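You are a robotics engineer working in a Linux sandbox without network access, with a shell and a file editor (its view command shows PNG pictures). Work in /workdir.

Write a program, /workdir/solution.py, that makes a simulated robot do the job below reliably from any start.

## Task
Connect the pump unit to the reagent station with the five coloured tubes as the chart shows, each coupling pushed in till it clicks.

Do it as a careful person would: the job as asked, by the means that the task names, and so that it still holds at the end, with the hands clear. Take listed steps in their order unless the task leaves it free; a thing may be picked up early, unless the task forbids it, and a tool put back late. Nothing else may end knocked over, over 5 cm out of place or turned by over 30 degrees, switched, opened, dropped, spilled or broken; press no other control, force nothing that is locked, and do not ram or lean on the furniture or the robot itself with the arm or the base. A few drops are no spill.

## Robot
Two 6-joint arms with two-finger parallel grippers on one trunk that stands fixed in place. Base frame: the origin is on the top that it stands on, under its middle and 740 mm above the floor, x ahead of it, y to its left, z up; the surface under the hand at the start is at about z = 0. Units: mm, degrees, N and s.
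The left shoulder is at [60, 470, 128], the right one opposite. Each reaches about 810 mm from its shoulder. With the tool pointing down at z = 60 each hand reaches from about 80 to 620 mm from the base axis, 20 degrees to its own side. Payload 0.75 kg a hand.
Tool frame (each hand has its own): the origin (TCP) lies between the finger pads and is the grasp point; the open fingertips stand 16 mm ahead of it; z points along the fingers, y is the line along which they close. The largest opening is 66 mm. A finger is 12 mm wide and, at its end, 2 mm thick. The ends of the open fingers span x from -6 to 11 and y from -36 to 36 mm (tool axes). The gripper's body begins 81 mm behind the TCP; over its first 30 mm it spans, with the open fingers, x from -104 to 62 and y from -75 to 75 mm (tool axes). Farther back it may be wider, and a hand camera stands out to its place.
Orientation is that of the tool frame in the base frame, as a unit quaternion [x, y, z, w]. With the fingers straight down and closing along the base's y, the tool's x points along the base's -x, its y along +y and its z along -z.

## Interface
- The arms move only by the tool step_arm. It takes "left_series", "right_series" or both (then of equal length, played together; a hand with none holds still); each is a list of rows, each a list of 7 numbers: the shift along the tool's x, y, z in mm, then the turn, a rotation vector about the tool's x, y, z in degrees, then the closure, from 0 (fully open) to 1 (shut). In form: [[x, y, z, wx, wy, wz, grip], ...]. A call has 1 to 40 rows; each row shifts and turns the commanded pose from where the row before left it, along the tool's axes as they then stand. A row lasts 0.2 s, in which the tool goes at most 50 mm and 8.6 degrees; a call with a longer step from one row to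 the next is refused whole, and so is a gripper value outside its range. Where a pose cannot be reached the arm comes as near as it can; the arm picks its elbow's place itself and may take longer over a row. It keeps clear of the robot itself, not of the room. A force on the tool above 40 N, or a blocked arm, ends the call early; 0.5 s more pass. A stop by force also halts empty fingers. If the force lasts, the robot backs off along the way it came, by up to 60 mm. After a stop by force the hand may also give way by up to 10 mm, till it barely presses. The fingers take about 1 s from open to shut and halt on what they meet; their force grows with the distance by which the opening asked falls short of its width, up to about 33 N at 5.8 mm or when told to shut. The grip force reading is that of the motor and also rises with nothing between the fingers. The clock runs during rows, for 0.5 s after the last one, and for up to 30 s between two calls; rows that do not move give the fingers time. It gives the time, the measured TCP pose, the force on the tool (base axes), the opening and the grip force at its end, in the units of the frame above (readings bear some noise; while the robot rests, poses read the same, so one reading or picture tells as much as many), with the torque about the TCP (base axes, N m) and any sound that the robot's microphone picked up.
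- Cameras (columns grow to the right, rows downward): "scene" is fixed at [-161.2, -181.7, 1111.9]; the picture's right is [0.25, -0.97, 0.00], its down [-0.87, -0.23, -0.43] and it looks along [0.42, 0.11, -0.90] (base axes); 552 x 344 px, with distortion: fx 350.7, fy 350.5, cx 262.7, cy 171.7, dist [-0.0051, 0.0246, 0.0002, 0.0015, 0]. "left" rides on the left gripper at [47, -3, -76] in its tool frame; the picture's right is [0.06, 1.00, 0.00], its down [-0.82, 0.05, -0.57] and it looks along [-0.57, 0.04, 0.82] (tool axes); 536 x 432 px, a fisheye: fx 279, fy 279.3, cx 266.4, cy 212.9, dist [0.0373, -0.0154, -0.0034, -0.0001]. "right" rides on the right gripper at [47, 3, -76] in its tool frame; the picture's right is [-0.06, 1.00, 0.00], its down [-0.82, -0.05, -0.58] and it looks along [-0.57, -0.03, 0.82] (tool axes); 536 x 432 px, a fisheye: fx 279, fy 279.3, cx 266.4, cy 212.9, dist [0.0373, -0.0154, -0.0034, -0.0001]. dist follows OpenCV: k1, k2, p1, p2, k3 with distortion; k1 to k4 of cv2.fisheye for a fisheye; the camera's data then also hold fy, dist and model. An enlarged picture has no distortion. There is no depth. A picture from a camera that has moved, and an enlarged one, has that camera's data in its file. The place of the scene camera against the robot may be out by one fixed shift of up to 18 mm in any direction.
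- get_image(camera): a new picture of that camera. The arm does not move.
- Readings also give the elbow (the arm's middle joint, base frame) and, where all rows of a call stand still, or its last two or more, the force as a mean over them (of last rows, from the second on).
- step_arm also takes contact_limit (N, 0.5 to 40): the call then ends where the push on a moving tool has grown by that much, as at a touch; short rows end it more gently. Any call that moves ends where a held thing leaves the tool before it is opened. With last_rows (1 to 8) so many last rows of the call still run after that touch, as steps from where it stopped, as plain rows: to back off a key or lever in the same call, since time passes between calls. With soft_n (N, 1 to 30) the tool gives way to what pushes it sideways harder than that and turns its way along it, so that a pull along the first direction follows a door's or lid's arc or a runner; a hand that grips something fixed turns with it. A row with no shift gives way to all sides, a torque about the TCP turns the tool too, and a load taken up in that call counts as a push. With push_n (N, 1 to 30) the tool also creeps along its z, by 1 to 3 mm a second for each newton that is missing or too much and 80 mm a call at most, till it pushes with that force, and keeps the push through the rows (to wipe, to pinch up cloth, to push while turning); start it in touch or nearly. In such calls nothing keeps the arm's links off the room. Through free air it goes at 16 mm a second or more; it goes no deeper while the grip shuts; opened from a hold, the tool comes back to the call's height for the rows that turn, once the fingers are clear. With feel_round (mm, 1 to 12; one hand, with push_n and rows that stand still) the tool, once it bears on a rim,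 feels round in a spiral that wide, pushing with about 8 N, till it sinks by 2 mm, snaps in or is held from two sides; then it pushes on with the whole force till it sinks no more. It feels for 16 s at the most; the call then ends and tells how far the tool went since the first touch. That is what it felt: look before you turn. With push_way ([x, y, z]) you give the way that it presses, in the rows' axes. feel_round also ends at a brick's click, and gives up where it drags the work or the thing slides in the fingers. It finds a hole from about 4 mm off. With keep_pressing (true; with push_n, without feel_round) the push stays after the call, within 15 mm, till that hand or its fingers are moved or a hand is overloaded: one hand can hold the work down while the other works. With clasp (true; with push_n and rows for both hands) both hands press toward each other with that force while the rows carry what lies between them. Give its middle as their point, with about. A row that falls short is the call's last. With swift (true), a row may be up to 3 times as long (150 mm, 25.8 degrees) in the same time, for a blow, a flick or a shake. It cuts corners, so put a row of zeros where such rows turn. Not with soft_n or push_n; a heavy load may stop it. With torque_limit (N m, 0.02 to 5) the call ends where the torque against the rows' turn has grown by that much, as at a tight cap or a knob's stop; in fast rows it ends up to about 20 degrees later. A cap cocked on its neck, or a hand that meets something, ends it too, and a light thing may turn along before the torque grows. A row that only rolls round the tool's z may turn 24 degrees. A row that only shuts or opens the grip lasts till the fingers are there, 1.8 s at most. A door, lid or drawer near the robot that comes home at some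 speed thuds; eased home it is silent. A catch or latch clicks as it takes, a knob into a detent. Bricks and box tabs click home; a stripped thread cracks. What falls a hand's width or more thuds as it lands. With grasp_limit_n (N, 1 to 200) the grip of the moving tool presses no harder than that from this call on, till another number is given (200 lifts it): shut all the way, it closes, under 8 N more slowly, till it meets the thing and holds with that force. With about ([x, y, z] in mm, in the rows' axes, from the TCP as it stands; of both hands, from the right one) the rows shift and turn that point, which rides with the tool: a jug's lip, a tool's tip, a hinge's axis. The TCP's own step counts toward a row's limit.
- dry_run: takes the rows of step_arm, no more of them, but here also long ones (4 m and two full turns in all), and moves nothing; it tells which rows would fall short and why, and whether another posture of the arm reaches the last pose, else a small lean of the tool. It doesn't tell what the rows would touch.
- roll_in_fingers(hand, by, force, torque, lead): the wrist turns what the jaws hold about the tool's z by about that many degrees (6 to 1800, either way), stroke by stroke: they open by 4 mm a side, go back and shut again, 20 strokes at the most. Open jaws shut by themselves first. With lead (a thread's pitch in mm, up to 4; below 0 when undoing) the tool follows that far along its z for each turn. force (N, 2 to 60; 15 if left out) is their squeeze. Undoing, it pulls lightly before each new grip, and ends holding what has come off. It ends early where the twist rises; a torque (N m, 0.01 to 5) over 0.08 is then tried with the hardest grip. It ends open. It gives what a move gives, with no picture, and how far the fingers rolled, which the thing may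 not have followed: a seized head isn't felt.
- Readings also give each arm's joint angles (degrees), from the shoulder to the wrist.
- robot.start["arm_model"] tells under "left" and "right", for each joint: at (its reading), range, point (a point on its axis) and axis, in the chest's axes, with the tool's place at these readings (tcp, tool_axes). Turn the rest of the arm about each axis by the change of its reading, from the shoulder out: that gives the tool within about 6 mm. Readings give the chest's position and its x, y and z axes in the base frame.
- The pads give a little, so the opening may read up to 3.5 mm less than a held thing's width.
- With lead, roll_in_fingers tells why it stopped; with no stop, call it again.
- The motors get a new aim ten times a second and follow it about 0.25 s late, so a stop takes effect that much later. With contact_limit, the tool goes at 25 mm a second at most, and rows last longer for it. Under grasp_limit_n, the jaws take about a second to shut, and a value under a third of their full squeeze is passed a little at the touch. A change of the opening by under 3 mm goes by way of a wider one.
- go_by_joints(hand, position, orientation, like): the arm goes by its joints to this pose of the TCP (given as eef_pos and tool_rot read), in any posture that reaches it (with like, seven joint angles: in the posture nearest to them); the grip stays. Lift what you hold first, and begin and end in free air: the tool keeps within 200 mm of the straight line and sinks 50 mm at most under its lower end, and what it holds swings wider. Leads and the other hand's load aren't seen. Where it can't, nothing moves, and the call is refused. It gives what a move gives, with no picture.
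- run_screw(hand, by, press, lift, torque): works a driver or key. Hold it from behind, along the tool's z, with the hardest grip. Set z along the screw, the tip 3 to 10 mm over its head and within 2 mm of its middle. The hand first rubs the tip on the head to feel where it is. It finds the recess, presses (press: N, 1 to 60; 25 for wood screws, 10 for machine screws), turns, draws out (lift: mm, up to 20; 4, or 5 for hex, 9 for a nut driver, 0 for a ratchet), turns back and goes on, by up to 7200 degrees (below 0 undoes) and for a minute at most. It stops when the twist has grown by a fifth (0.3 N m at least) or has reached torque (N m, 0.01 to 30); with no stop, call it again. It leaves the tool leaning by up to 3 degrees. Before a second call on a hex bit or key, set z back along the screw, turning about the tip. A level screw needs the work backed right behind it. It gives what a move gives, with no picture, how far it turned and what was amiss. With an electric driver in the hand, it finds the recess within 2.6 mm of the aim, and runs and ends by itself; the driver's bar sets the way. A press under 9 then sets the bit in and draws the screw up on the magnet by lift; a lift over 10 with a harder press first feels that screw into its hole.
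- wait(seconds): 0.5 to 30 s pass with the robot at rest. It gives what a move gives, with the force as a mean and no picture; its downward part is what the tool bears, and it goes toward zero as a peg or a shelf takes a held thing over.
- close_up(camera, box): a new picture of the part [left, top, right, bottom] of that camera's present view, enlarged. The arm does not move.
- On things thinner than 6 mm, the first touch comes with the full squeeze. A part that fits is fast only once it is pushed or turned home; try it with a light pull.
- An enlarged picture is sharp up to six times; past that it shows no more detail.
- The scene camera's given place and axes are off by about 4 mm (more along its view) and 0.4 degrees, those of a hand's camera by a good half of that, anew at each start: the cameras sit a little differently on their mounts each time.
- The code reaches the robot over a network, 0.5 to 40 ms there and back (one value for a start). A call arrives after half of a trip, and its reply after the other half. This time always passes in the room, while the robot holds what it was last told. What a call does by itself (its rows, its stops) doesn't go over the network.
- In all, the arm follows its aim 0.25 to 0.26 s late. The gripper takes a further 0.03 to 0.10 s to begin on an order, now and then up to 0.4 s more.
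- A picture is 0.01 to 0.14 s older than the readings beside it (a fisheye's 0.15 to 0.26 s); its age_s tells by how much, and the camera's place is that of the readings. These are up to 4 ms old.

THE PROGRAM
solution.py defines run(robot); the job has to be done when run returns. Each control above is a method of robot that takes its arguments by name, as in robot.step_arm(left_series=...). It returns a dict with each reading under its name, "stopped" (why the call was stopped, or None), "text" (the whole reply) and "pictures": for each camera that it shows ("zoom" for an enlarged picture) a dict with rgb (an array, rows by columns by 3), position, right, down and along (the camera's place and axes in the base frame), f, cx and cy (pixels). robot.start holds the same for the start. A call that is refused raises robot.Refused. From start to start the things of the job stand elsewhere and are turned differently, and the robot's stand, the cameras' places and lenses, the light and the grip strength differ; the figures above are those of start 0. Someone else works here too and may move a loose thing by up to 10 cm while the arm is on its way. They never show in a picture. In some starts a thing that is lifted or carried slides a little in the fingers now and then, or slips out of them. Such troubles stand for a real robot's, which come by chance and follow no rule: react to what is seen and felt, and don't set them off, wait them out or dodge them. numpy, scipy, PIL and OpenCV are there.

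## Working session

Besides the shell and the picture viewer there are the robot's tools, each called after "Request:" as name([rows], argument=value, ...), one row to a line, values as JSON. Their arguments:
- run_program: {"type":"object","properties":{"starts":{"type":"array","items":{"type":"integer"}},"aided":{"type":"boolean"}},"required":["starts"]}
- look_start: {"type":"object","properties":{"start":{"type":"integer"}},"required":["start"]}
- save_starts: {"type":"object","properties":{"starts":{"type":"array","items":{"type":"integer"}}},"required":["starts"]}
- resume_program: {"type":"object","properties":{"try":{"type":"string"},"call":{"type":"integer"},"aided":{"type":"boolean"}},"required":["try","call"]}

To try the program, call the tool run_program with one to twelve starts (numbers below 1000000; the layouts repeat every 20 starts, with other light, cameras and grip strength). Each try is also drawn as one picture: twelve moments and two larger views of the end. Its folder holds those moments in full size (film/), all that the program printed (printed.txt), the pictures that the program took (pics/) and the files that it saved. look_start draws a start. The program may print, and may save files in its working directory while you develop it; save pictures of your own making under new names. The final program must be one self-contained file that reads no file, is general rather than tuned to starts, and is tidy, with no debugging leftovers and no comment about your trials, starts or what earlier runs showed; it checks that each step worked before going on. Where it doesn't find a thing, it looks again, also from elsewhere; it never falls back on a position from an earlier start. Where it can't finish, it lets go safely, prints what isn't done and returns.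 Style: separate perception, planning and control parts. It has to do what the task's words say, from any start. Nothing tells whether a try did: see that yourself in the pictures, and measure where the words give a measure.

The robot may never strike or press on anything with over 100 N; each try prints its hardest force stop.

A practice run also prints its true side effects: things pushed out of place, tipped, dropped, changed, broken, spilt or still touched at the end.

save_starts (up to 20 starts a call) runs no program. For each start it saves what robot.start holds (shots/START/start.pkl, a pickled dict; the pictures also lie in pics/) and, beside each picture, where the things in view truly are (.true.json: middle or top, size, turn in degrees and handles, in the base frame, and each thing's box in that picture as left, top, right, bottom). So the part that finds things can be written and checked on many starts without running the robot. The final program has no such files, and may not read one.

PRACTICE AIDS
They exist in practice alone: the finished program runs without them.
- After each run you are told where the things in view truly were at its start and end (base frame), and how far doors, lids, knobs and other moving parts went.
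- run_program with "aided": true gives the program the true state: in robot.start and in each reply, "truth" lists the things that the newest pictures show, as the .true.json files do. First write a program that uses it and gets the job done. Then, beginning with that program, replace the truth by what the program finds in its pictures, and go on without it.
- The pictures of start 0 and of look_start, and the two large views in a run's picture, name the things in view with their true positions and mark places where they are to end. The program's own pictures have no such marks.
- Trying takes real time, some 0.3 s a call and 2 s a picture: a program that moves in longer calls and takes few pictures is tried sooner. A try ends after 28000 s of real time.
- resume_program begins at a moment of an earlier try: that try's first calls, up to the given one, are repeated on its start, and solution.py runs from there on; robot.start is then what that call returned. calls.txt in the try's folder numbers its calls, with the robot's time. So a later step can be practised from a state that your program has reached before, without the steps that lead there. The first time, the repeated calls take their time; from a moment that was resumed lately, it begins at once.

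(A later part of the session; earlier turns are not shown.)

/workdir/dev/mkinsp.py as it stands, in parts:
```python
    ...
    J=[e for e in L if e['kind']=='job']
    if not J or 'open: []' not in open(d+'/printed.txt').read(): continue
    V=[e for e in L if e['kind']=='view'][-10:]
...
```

Request:
run_program(starts=[272,273,274,275,276,277,278,279,280,287,289,291])

```text
start 272: the program ran to its end; ended at 624 s after 471 calls; force stops 0; side effects: none; picture: runs/043_start272/film.png
truly, at the start (base frame, mm): blue tube middle [169.0, 21.0, 4.0]; blue coupling middle [177.0, 307.0, 8.0], turned 173.0 degrees; blue coupling middle [154.0, -266.0, 8.0], turned 152.0 degrees; green tube middle [179.0, -55.0, 4.0]; green coupling middle [227.0, 225.0, 9.0], turned -115.0 degrees; green coupling middle [171.0, -343.0, 8.0], turned 119.0 degrees; red tube middle [302.0, -66.0, 3.0]; red coupling middle [311.0, 221.0, 8.0], turned -37.0 degrees; red coupling middle [305.0, -354.0, 8.0], turned 3.0 degrees; yellow tube middle [68.0, 2.0, 3.0]; yellow coupling middle [91.0, 289.0, 8.0], turned -69.0 degrees; yellow coupling middle [45.0, -285.0, 8.0], turned -112.0 degrees; black tube middle [280.0, -133.0, 4.0]; black coupling middle [336.0, 149.0, 8.0], turned 0.0 degrees; black coupling middle [237.0, -418.0, 8.0], turned 153.0 degrees
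truly, at the end (base frame, mm): blue tube middle [220.0, 16.0, 29.0]; blue coupling middle [348.0, 110.0, 60.0], turned 76.0 degrees; blue coupling middle [348.0, -102.0, 60.0], turned 2.0 degrees; green tube middle [230.0, 29.0, 30.0]; green coupling middle [348.0, 218.0, 60.0], turned 37.0 degrees; green coupling middle [348.0, -156.0, 60.0], turned -169.0 degrees; red tube middle [219.0, -128.0, 24.0]; red coupling middle [348.0, 2.0, 60.0], turned 68.0 degrees; red coupling middle [348.0, -210.0, 60.0], turned 109.0 degrees; yellow tube middle [248.0, -48.0, 44.0]; yellow coupling middle [348.0, 164.0, 60.0], turned 92.0 degrees; yellow coupling middle [348.0, -264.0, 60.0], turned -17.0 degrees; black tube middle [235.0, -133.0, 26.0]; black coupling middle [348.0, 56.0, 60.0], turned -9.0 degrees; black coupling middle [348.0, -318.0, 60.0], turned 137.0 degrees
All five tubes are connected.

start 273: the program ran to its end; ended at 616 s after 464 calls; force stops 0; side effects: none; picture: runs/043_start273/film.png
truly, at the start (base frame, mm): blue tube middle [416.0, -83.0, 3.0]; blue coupling middle [400.0, 204.0, 8.0], turned 95.0 degrees; blue coupling middle [446.0, -370.0, 8.0], turned 105.0 degrees; green tube middle [340.0, -91.0, 3.0]; green coupling middle [328.0, 197.0, 8.0], turned -11.0 degrees; green coupling middle [338.0, -378.0, 8.0], turned -32.0 degrees; red tube middle [374.0, 29.0, 3.0]; red coupling middle [359.0, 317.0, 8.0], turned 27.0 degrees; red coupling middle [386.0, -259.0, 8.0], turned 79.0 degrees; yellow tube middle [206.0, 97.0, 3.0]; yellow coupling middle [218.0, 385.0, 8.0], turned -67.0 degrees; yellow coupling middle [194.0, -191.0, 8.0], turned -109.0 degrees; black tube middle [304.0, 39.0, 3.0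]; black coupling middle [288.0, 326.0, 8.0], turned -11.0 degrees; black coupling middle [310.0, -249.0, 8.0], turned 47.0 degrees
truly, at the end (base frame, mm): blue tube middle [308.0, 46.0, 25.0]; blue coupling middle [448.0, 160.0, 60.0], turned -16.0 degrees; blue coupling middle [448.0, -52.0, 60.0], turned -123.0 degrees; green tube middle [336.0, 71.0, 26.0]; green coupling middle [448.0, 268.0, 60.0], turned -65.0 degrees; green coupling middle [448.0, -106.0, 60.0], turned -97.0 degrees; red tube middle [322.0, -11.0, 27.0]; red coupling middle [448.0, 52.0, 60.0], turned -49.0 degrees; red coupling middle [448.0, -160.0, 60.0], turned 107.0 degrees; yellow tube middle [347.0, -1.0, 42.0]; yellow coupling middle [448.0, 214.0, 60.0], turned -92.0 degrees; yellow coupling middle [448.0, -214.0, 60.0], turned 101.0 degrees; black tube middle [332.0, -85.0, 34.0]; black coupling middle [448.0, 106.0, 60.0], turned -107.0 degrees; black coupling middle [448.0, -268.0, 60.0], turned -180.0 degrees
Trouble with the blue coupling for the station: stopped in row 4 (right hand): the held thing left the tool; the commanded pose is now the measured one
Trouble with the blue coupling for the station: stopped in row 4 (right hand): the held thing left the tool; the commanded pose is now the measured one
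All five tubes are connected.

start 274: the program ran to its end; ended at 649 s after 445 calls; force stops 0; side effects: none; picture: runs/043_start274/film.png
truly, at the start (base frame, mm): blue tube middle [268.0, 48.0, 3.0]; blue coupling middle [268.0, 336.0, 8.0], turned 92.0 degrees; blue coupling middle [251.0, -239.0, 8.0], turned 55.0 degrees; green tube middle [93.0, 69.0, 3.0]; green coupling middle [94.0, 357.0, 8.0], turned -62.0 degrees; green coupling middle [92.0, -219.0, 8.0], turned -70.0 degrees; red tube middle [307.0, -38.0, 3.0]; red coupling middle [327.0, 250.0, 8.0], turned 59.0 degrees; red coupling middle [278.0, -324.0, 8.0], turned 12.0 degrees; yellow tube middle [158.0, -154.0, 3.0]; yellow coupling middle [131.0, 133.0, 8.0], turned -59.0 degrees; yellow coupling middle [185.0, -441.0, 8.0], turned -102.0 degrees; black tube middle [209.0, 54.0, 3.0]; black coupling middle [228.0, 341.0, 8.0], turned -65.0 degrees; black coupling middle [190.0, -233.0, 8.0], turned -73.0 degrees
truly, at the end (base frame, mm): blue tube middle [237.0, -22.0, 55.0]; blue coupling middle [348.0, 110.0, 60.0], turned 29.0 degrees; blue coupling middle [348.0, -102.0, 60.0], turned 89.0 degrees; green tube middle [232.0, 19.0, 47.0]; green coupling middle [348.0, 218.0, 60.0], turned -138.0 degrees; green coupling middle [348.0, -156.0, 60.0], turned -69.0 degrees; red tube middle [230.0, -46.0, 32.0]; red coupling middle [348.0, 2.0, 60.0], turned -53.0 degrees; red coupling middle [348.0, -210.0, 60.0], turned 101.0 degrees; yellow tube middle [243.0, -49.0, 58.0]; yellow coupling middle [348.0, 163.0, 60.0], turned -96.0 degrees; yellow coupling middle [348.0, -264.0, 60.0], turned -94.0 degrees; black tube middle [239.0, -115.0, 25.0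]; black coupling middle [348.0, 56.0, 60.0], turned 14.0 degrees; black coupling middle [348.0, -318.0, 60.0], turned -47.0 degrees
All five tubes are connected.

start 275: the program ran to its end; ended at 567 s after 439 calls; force stops 0; side effects: none; picture: runs/043_start275/film.png
truly, at the start (base frame, mm): blue tube middle [295.0, 33.0, 3.0]; blue coupling middle [242.0, 316.0, 8.0], turned -83.0 degrees; blue coupling middle [351.0, -249.0, 8.0], turned -22.0 degrees; green tube middle [300.0, -166.0, 4.0]; green coupling middle [346.0, 114.0, 8.0], turned 90.0 degrees; green coupling middle [279.0, -444.0, 8.0], turned -156.0 degrees; red tube middle [404.0, -18.0, 4.0]; red coupling middle [385.0, 269.0, 8.0], turned 11.0 degrees; red coupling middle [418.0, -306.0, 8.0], turned -109.0 degrees; yellow tube middle [224.0, -122.0, 3.0]; yellow coupling middle [211.0, 166.0, 8.0], turned -62.0 degrees; yellow coupling middle [237.0, -410.0, 8.0], turned -102.0 degrees; black tube middle [414.0, -128.0, 3.0]; black coupling middle [446.0, 156.0, 8.0], turned -54.0 degrees; black coupling middle [363.0, -411.0, 8.0], turned -124.0 degrees
truly, at the end (base frame, mm): blue tube middle [308.0, -2.0, 25.0]; blue coupling middle [448.0, 110.0, 60.0], turned -82.0 degrees; blue coupling middle [448.0, -102.0, 60.0], turned -132.0 degrees; green tube middle [333.0, 24.0, 28.0]; green coupling middle [447.0, 218.0, 60.0], turned 15.0 degrees; green coupling middle [448.0, -156.0, 60.0], turned 169.0 degrees; red tube middle [329.0, -50.0, 30.0]; red coupling middle [448.0, 2.0, 60.0], turned -82.0 degrees; red coupling middle [448.0, -210.0, 60.0], turned 149.0 degrees; yellow tube middle [348.0, -49.0, 43.0]; yellow coupling middle [448.0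, 164.0, 60.0], turned 84.0 degrees; yellow coupling middle [448.0, -264.0, 60.0], turned 88.0 degrees; black tube middle [332.0, -136.0, 30.0]; black coupling middle [448.0, 56.0, 60.0], turned 56.0 degrees; black coupling middle [448.0, -318.0, 60.0], turned -8.0 degrees
All five tubes are connected.

start 276: the program ran to its end; ended at 638 s after 451 calls; force stops 0; side effects: none; picture: runs/043_start276/film.png
truly, at the start (base frame, mm): blue tube middle [267.0, 27.0, 3.0]; blue coupling middle [277.0, 315.0, 8.0], turned -91.0 degrees; blue coupling middle [257.0, -261.0, 8.0], turned -99.0 degrees; green tube middle [220.0, 32.0, 4.0]; green coupling middle [241.0, 315.0, 8.0], turned -130.0 degrees; green coupling middle [172.0, -250.0, 8.0], turned -43.0 degrees; red tube middle [325.0, -130.0, 4.0]; red coupling middle [304.0, 156.0, 8.0], turned 167.0 degrees; red coupling middle [377.0, -406.0, 9.0], turned 50.0 degrees; yellow tube middle [143.0, -54.0, 3.0]; yellow coupling middle [152.0, 234.0, 8.0], turned -66.0 degrees; yellow coupling middle [133.0, -342.0, 8.0], turned -109.0 degrees; black tube middle [203.0, -106.0, 3.0]; black coupling middle [192.0, 180.0, 8.0], turned 103.0 degrees; black coupling middle [187.0, -393.0, 8.0], turned -99.0 degrees
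truly, at the end (base frame, mm): blue tube middle [219.0, -35.0, 29.0]; blue coupling middle [348.0, 110.0, 60.0], turned 55.0 degrees; blue coupling middle [348.0, -102.0, 60.0], turned -97.0 degrees; green tube middle [242.0, 14.0, 28.0]; green coupling middle [348.0, 218.0, 60.0], turned 47.0 degrees; green coupling middle [348.0, -156.0, 60.0], turned -71.0 degrees; red tube middle [211.0, -83.0, 28.0]; red coupling middle [348.0, 2.0, 60.0], turned -79.0 degrees; red coupling middle [347.0, -210.0, 60.0], turned -162.0 degrees; yellow tube middle [248.0, -49.0, 43.0]; yellow coupling middle [348.0, 164.0, 60.0], turned -118.0 degrees; yellow coupling middle [348.0, -264.0, 60.0], turned -82.0 degrees; black tube middle [237.0, -117.0, 26.0]; black coupling middle [348.0, 56.0, 60.0], turned -55.0 degrees; black coupling middle [348.0, -318.0, 60.0], turned -97.0 degrees
Trouble with the red coupling for the pump: stopped in row 8 (left hand): the held thing left the tool; the commanded pose is now the measured one
All five tubes are connected.

start 277: the program ran to its end; ended at 563 s after 441 calls; force stops 0; side effects: none; picture: runs/043_start277/film.png
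truly, at the start (base frame, mm): blue tube middle [204.0, 33.0, 3.0]; blue coupling middle [160.0, 318.0, 8.0], turned -81.0 degrees; blue coupling middle [248.0, -252.0, 8.0], turned -89.0 degrees; green tube middle [171.0, -120.0, 3.0]; green coupling middle [154.0, 167.0, 8.0], turned -58.0 degrees; green coupling middle [189.0, -408.0, 8.0], turned -66.0 degrees; red tube middle [297.0, -99.0, 3.0]; red coupling middle [285.0, 188.0, 8.0], turned 11.0 degrees; red coupling middle [323.0, -384.0, 8.0], turned 151.0 degrees; yellow tube middle [113.0, 3.0, 3.0]; yellow coupling middle [82.0, 290.0, 8.0], turned -58.0 degrees; yellow coupling middle [145.0, -283.0, 8.0], turned -100.0 degrees; black tube middle [331.0, 14.0, 3.0]; black coupling middle [339.0, 302.0, 8.0], turned 42.0 degrees; black coupling middle [337.0, -273.0, 8.0], turned 116.0 degrees
truly, at the end (base frame, mm): blue tube middle [208.0, 4.0, 25.0]; blue coupling middle [348.0, 110.0, 60.0], turned -93.0 degrees; blue coupling middle [348.0, -102.0, 60.0], turned -128.0 degrees; green tube middle [232.0, 30.0, 32.0]; green coupling middle [348.0, 218.0, 60.0], turned -47.0 degrees; green coupling middle [348.0, -156.0, 60.0], turned -100.0 degrees; red tube middle [228.0, -51.0, 28.0]; red coupling middle [348.0, 2.0, 60.0], turned 92.0 degrees; red coupling middle [348.0, -210.0, 60.0], turned -102.0 degrees; yellow tube middle [248.0, -50.0, 42.0]; yellow coupling middle [348.0, 164.0, 60.0], turned -90.0 degrees; yellow coupling middle [348.0, -264.0, 60.0], turned -94.0 degrees; black tube middle [230.0, -132.0, 30.0]; black coupling middle [348.0, 56.0, 60.0], turned -65.0 degrees; black coupling middle [347.0, -318.0, 60.0], turned -111.0 degrees
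All five tubes are connected.

start 278: the program ran to its end; ended at 577 s after 414 calls; force stops 0; side effects: none; picture: runs/043_start278/film.png
truly, at the start (base frame, mm): blue tube middle [313.0, 26.0, 3.0]; blue coupling middle [328.0, 313.0, 8.0], turned -93.0 degrees; blue coupling middle [299.0, -262.0, 8.0], turned -101.0 degrees; green tube middle [195.0, 60.0, 4.0]; green coupling middle [256.0, 340.0, 8.0], turned -1.0 degrees; green coupling middle [149.0, -222.0, 8.0], turned 144.0 degrees; red tube middle [365.0, 16.0, 4.0]; red coupling middle [363.0, 303.0, 8.0], turned -178.0 degrees; red coupling middle [371.0, -271.0, 8.0], turned -179.0 degrees; yellow tube middle [180.0, 51.0, 4.0]; yellow coupling middle [185.0, 337.0, 8.0], turned -14.0 degrees; yellow coupling middle [195.0, -236.0, 8.0], turned -176.0 degrees; black tube middle [342.0, -133.0, 5.0]; black coupling middle [388.0, 150.0, 9.0], turned -104.0 degrees; black coupling middle [317.0, -420.0, 8.0], turned 24.0 degrees
truly, at the end (base frame, mm): blue tube middle [262.0, -16.0, 23.0]; blue coupling middle [398.0, 110.0, 60.0], turned -70.0 degrees; blue coupling middle [398.0, -102.0, 60.0], turned -174.0 degrees; green tube middle [282.0, 29.0, 33.0]; green coupling middle [398.0, 218.0, 60.0], turned 58.0 degrees; green coupling middle [398.0, -156.0, 60.0], turned -3.0 degrees; red tube middle [282.0, -67.0, 25.0]; red coupling middle [398.0, 2.0, 60.0], turned -105.0 degrees; red coupling middle [398.0, -210.0, 60.0], turned -169.0 degrees; yellow tube middle [300.0, -49.0, 39.0]; yellow coupling middle [398.0, 164.0, 60.0], turned -106.0 degrees; yellow coupling middle [397.0, -264.0, 60.0], turned -55.0 degrees; black tube middle [283.0,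 -121.0, 31.0]; black coupling middle [398.0, 56.0, 60.0], turned 5.0 degrees; black coupling middle [397.0, -318.0, 60.0], turned 14.0 degrees
All five tubes are connected.

start 279: the program ran to its end; ended at 593 s after 449 calls; force stops 0; side effects: none; picture: runs/043_start279/film.png
truly, at the start (base frame, mm): blue tube middle [325.0, -150.0, 3.0]; blue coupling middle [337.0, 138.0, 8.0], turned -93.0 degrees; blue coupling middle [312.0, -438.0, 8.0], turned -102.0 degrees; green tube middle [152.0, 53.0, 3.0]; green coupling middle [152.0, 341.0, 8.0], turned -62.0 degrees; green coupling middle [153.0, -235.0, 8.0], turned -69.0 degrees; red tube middle [296.0, -67.0, 3.0]; red coupling middle [305.0, 221.0, 8.0], turned -49.0 degrees; red coupling middle [286.0, -355.0, 8.0], turned -50.0 degrees; yellow tube middle [59.0, 12.0, 3.0]; yellow coupling middle [39.0, 299.0, 8.0], turned -60.0 degrees; yellow coupling middle [79.0, -275.0, 8.0], turned -103.0 degrees; black tube middle [221.0, -103.0, 3.0]; black coupling middle [204.0, 185.0, 8.0], turned -58.0 degrees; black coupling middle [238.0, -391.0, 8.0], turned -66.0 degrees
truly, at the end (base frame, mm): blue tube middle [233.0, -29.0, 30.0]; blue coupling middle [348.0, 110.0, 60.0], turned 36.0 degrees; blue coupling middle [348.0, -102.0, 60.0], turned 137.0 degrees; green tube middle [235.0, 33.0, 33.0]; green coupling middle [348.0, 218.0, 60.0], turned 146.0 degrees; green coupling middle [348.0, -156.0, 60.0], turned -80.0 degrees; red tube middle [215.0, -78.0, 24.0]; red coupling middle [348.0, 2.0, 60.0], turned -58.0 degrees; red coupling middle [348.0, -210.0, 60.0], turned -90.0 degrees; yellow tube middle [245.0, -51.0, 37.0]; yellow coupling middle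 [348.0, 164.0, 60.0], turned 79.0 degrees; yellow coupling middle [348.0, -264.0, 60.0], turned -175.0 degrees; black tube middle [234.0, -121.0, 31.0]; black coupling middle [348.0, 56.0, 60.0], turned -80.0 degrees; black coupling middle [348.0, -318.0, 60.0], turned -107.0 degrees
All five tubes are connected.

start 280: the program ran to its end; ended at 700 s after 493 calls; force stops 0; side effects: none; picture: runs/043_start280/film.png
truly, at the start (base frame, mm): blue tube middle [233.0, -37.0, 4.0]; blue coupling middle [172.0, 240.0, 8.0], turned -78.0 degrees; blue coupling middle [272.0, -320.0, 8.0], turned -178.0 degrees; green tube middle [236.0, 158.0, 5.0]; green coupling middle [173.0, 439.0, 8.0], turned -76.0 degrees; green coupling middle [298.0, -123.0, 8.0], turned -77.0 degrees; red tube middle [280.0, 75.0, 3.0]; red coupling middle [295.0, 363.0, 8.0], turned 17.0 degrees; red coupling middle [270.0, -212.0, 8.0], turned 11.0 degrees; yellow tube middle [95.0, 64.0, 3.0]; yellow coupling middle [89.0, 352.0, 8.0], turned -63.0 degrees; yellow coupling middle [102.0, -224.0, 8.0], turned -106.0 degrees; black tube middle [208.0, 77.0, 3.0]; black coupling middle [269.0, 358.0, 8.0], turned 51.0 degrees; black coupling middle [154.0, -205.0, 8.0], turned -77.0 degrees
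truly, at the end (base frame, mm): blue tube middle [160.0, 81.0, 29.0]; blue coupling middle [298.0, 210.0, 60.0], turned -91.0 degrees; blue coupling middle [298.0, -2.0, 60.0], turned -95.0 degrees; green tube middle [181.0, 129.0, 33.0]; green coupling middle [297.0, 318.0, 60.0], turned -98.0 degrees; green coupling middle [298.0, -56.0, 60.0], turned 161.0 degrees; red tube middle [163.0, 20.0, 26.0]; red coupling middle [298.0, 102.0, 60.0], turned -74.0 degrees; red coupling middle [298.0, -110.0, 60.0], turned -119.0 degrees; yellow tube middle [198.0, 50.0, 45.0]; yellow coupling middle [298.0, 264.0, 60.0], turned -114.0 degrees; yellow coupling middle [298.0, -164.0, 60.0], turned -24.0 degrees; black tube middle [185.0, -30.0, 26.0]; black coupling middle [298.0, 156.0, 60.0], turned -79.0 degrees; black coupling middle [298.0, -218.0, 60.0], turned -53.0 degrees
Trouble with the green coupling for the station: stopped in row 3 (right hand): the held thing left the tool; the commanded pose is now the measured one
All five tubes are connected.

start 287: the program ran to its end; ended at 776 s after 583 calls; force stops 0; side effects: none; picture: runs/043_start287/film.png
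truly, at the start (base frame, mm): blue tube middle [241.0, 41.0, 3.0]; blue coupling middle [212.0, 327.0, 8.0], turned -84.0 degrees; blue coupling middle [270.0, -246.0, 8.0], turned -92.0 degrees; green tube middle [162.0, 22.0, 3.0]; green coupling middle [161.0, 310.0, 8.0], turned -62.0 degrees; green coupling middle [162.0, -266.0, 8.0], turned -69.0 degrees; red tube middle [307.0, 17.0, 7.0]; red coupling middle [323.0, 303.0, 8.0], turned 172.0 degrees; red coupling middle [346.0, -267.0, 8.0], turned 10.0 degrees; yellow tube middle [77.0, 24.0, 3.0]; yellow coupling middle [101.0, 311.0, 8.0], turned -69.0 degrees; yellow coupling middle [53.0, -263.0, 8.0], turned -112.0 degrees; black tube middle [323.0, -59.0, 3.0]; black coupling middle [342.0, 227.0, 8.0], turned 33.0 degrees; black coupling middle [317.0, -345.0, 8.0], turned -121.0 degrees
truly, at the end (base frame, mm): blue tube middle [208.0, -4.0, 24.0]; blue coupling middle [348.0, 110.0, 60.0], turned 70.0 degrees; blue coupling middle [348.0, -102.0, 60.0], turned 128.0 degrees; green tube middle [231.0, 30.0, 34.0]; green coupling middle [348.0, 218.0, 60.0], turned -18.0 degrees; green coupling middle [348.0, -156.0, 60.0], turned 103.0 degrees; red tube middle [227.0, -55.0, 28.0]; red coupling middle [348.0, 2.0, 60.0], turned 90.0 degrees; red coupling middle [348.0, -210.0, 60.0], turned 89.0 degrees; yellow tube middle [248.0, -48.0, 43.0]; yellow coupling middle [348.0, 164.0, 60.0], turned -59.0 degrees; yellow coupling middle [348.0, -264.0, 60.0], turned 108.0 degrees; black tube middle [234.0, -140.0, 30.0]; black coupling middle [348.0, 56.0, 60.0], turned -53.0 degrees; black coupling middle [347.0, -318.0, 60.0], turned 144.0 degrees
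Trouble with the yellow coupling for the station: three grasps have not got it into its port
Trouble with the black coupling for the station: it has come loose
All five tubes are connected.

start 289: the program ran to its end; ended at 628 s after 432 calls; force stops 0; side effects: none; picture: runs/043_start289/film.png
truly, at the start (base frame, mm): blue tube middle [268.0, 58.0, 5.0]; blue coupling middle [296.0, 344.0, 8.0], turned -6.0 degrees; blue coupling middle [190.0, -216.0, 8.0], turned 155.0 degrees; green tube middle [218.0, -135.0, 4.0]; green coupling middle [229.0, 152.0, 8.0], turned 29.0 degrees; green coupling middle [229.0, -422.0, 8.0], turned -87.0 degrees; red tube middle [208.0, 64.0, 4.0]; red coupling middle [157.0, 347.0, 8.0], turned 134.0 degrees; red coupling middle [265.0, -218.0, 9.0], turned -75.0 degrees; yellow tube middle [70.0, -12.0, 3.0]; yellow coupling middle [114.0, 271.0, 8.0], turned 69.0 degrees; yellow coupling middle [33.0, -297.0, 8.0], turned -34.0 degrees; black tube middle [92.0, 60.0, 4.0]; black coupling middle [13.0, 336.0, 8.0], turned -47.0 degrees; black coupling middle [146.0, -222.0, 8.0], turned -56.0 degrees
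truly, at the end (base frame, mm): blue tube middle [192.0, 52.0, 27.0]; blue coupling middle [298.0, 110.0, 60.0], turned -91.0 degrees; blue coupling middle [298.0, -102.0, 60.0], turned -90.0 degrees; green tube middle [188.0, 27.0, 24.0]; green coupling middle [298.0, 218.0, 60.0], turned 1.0 degrees; green coupling middle [298.0, -156.0, 60.0], turned -179.0 degrees; red tube middle [173.0, -62.0, 24.0]; red coupling middle [298.0, 2.0, 60.0], turned -53.0 degrees; red coupling middle [298.0, -210.0, 60.0], turned 129.0 degrees; yellow tube middle [198.0, -50.0, 41.0]; yellow coupling middle [298.0, 164.0, 60.0], turned 62.0 degrees; yellow coupling middle [298.0, -264.0, 60.0], turned -71.0 degrees; black tube middle [183.0, -134.0, 31.0]; black coupling middle [298.0, 56.0, 60.0], turned -66.0 degrees; black coupling middle [298.0, -318.0, 60.0], turned 163.0 degrees
All five tubes are connected.

start 291: the program ran to its end; ended at 659 s after 461 calls; force stops 0; side effects: none; picture: runs/043_start291/film.png
truly, at the start (base frame, mm): blue tube middle [290.0, -81.0, 3.0]; blue coupling middle [251.0, 204.0, 8.0], turned -84.0 degrees; blue coupling middle [330.0, -366.0, 8.0], turned -94.0 degrees; green tube middle [197.0, -102.0, 3.0]; green coupling middle [158.0, 183.0, 8.0], turned -30.0 degrees; green coupling middle [239.0, -386.0, 8.0], turned -90.0 degrees; red tube middle [315.0, 2.0, 3.0]; red coupling middle [298.0, 289.0, 8.0], turned -42.0 degrees; red coupling middle [332.0, -286.0, 8.0], turned -43.0 degrees; yellow tube middle [107.0, 51.0, 3.0]; yellow coupling middle [140.0, 337.0, 8.0], turned -71.0 degrees; yellow coupling middle [74.0, -235.0, 8.0], turned -114.0 degrees; black tube middle [222.0, 47.0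, 3.0]; black coupling middle [223.0, 335.0, 8.0], turned 30.0 degrees; black coupling middle [226.0, -241.0, 8.0], turned 101.0 degrees
truly, at the end (base frame, mm): blue tube middle [216.0, 35.0, 24.0]; blue coupling middle [348.0, 160.0, 60.0], turned 54.0 degrees; blue coupling middle [348.0, -52.0, 60.0], turned -116.0 degrees; green tube middle [233.0, 78.0, 32.0]; green coupling middle [348.0, 268.0, 60.0], turned -65.0 degrees; green coupling middle [348.0, -106.0, 60.0], turned -110.0 degrees; red tube middle [221.0, -14.0, 24.0]; red coupling middle [348.0, 52.0, 60.0], turned 55.0 degrees; red coupling middle [348.0, -160.0, 60.0], turned -122.0 degrees; yellow tube middle [249.0, 3.0, 39.0]; yellow coupling middle [348.0, 214.0, 60.0], turned -7.0 degrees; yellow coupling middle [348.0, -214.0, 60.0], turned -80.0 degrees; black tube middle [231.0, -80.0, 33.0]; black coupling middle [348.0, 106.0, 60.0], turned -85.0 degrees; black coupling middle [348.0, -268.0, 60.0], turned -90.0 degrees
All five tubes are connected.
```

```bash
cd /workdir && cmp solution.py dev/solution_042_clean.py && cmp solution.py runs/043_start291/solution.py && echo "solution.py is the tested file"; grep -c "All five" runs/04[23]_*/printed.txt | grep -c ':1'; grep -H Trouble runs/04[23]_*/printed.txt | sed 's/runs\/04._//; s/\/printed.txt//; s/; the commanded.*//' | cut -c1-150; grep -n '#' solution.py | grep -v -- '-----' | cut -c1-150
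```

```text
solution.py is the tested file
24
start260:Trouble with the yellow coupling for the pump: it is not to be seen where it lay
start265:Trouble with the black coupling for the station: stopped in row 4 (right hand): the held thing left the tool
start267:Trouble with the red coupling for the station: stopped in row 3 (right hand): the held thing left the tool
start268:Trouble with the red coupling for the station: the fingers missed it
start268:Trouble with the black coupling for the pump: it slipped out
start269:Trouble with the black coupling for the pump: no clear way to [156. 128.  72.]
start273:Trouble with the blue coupling for the station: stopped in row 4 (right hand): the held thing left the tool
start273:Trouble with the blue coupling for the station: stopped in row 4 (right hand): the held thing left the tool
start276:Trouble with the red coupling for the pump: stopped in row 8 (left hand): the held thing left the tool
start280:Trouble with the green coupling for the station: stopped in row 3 (right hand): the held thing left the tool
start287:Trouble with the yellow coupling for the station: three grasps have not got it into its port
start287:Trouble with the black coupling for the station: it has come loose
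328:# A coupling's frame: origin in the middle of its square body, x toward its white nose, z up.
605:# A unit's frame: origin in its middle port, x into the face, y to the robot's left, z up.
678:# The chart stands behind the pump. Each row has a port's number, a coloured bar and a port's name.
1234:# For each joint, in degrees: a fixed part, and a part for each metre of the lever that the arm's weight has on it.
```

View /workdir/runs/043_start287/film.png

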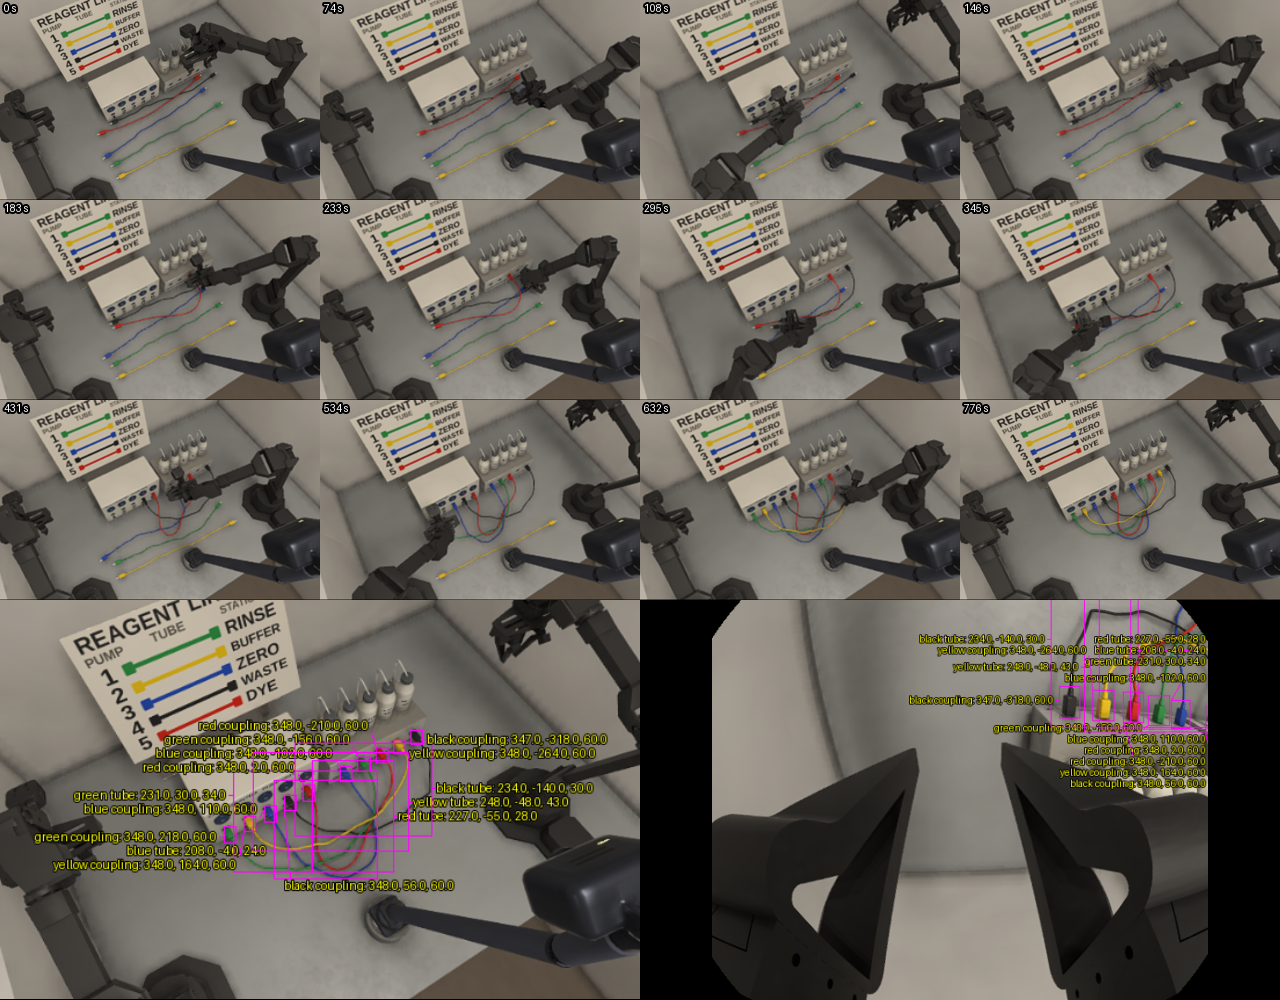

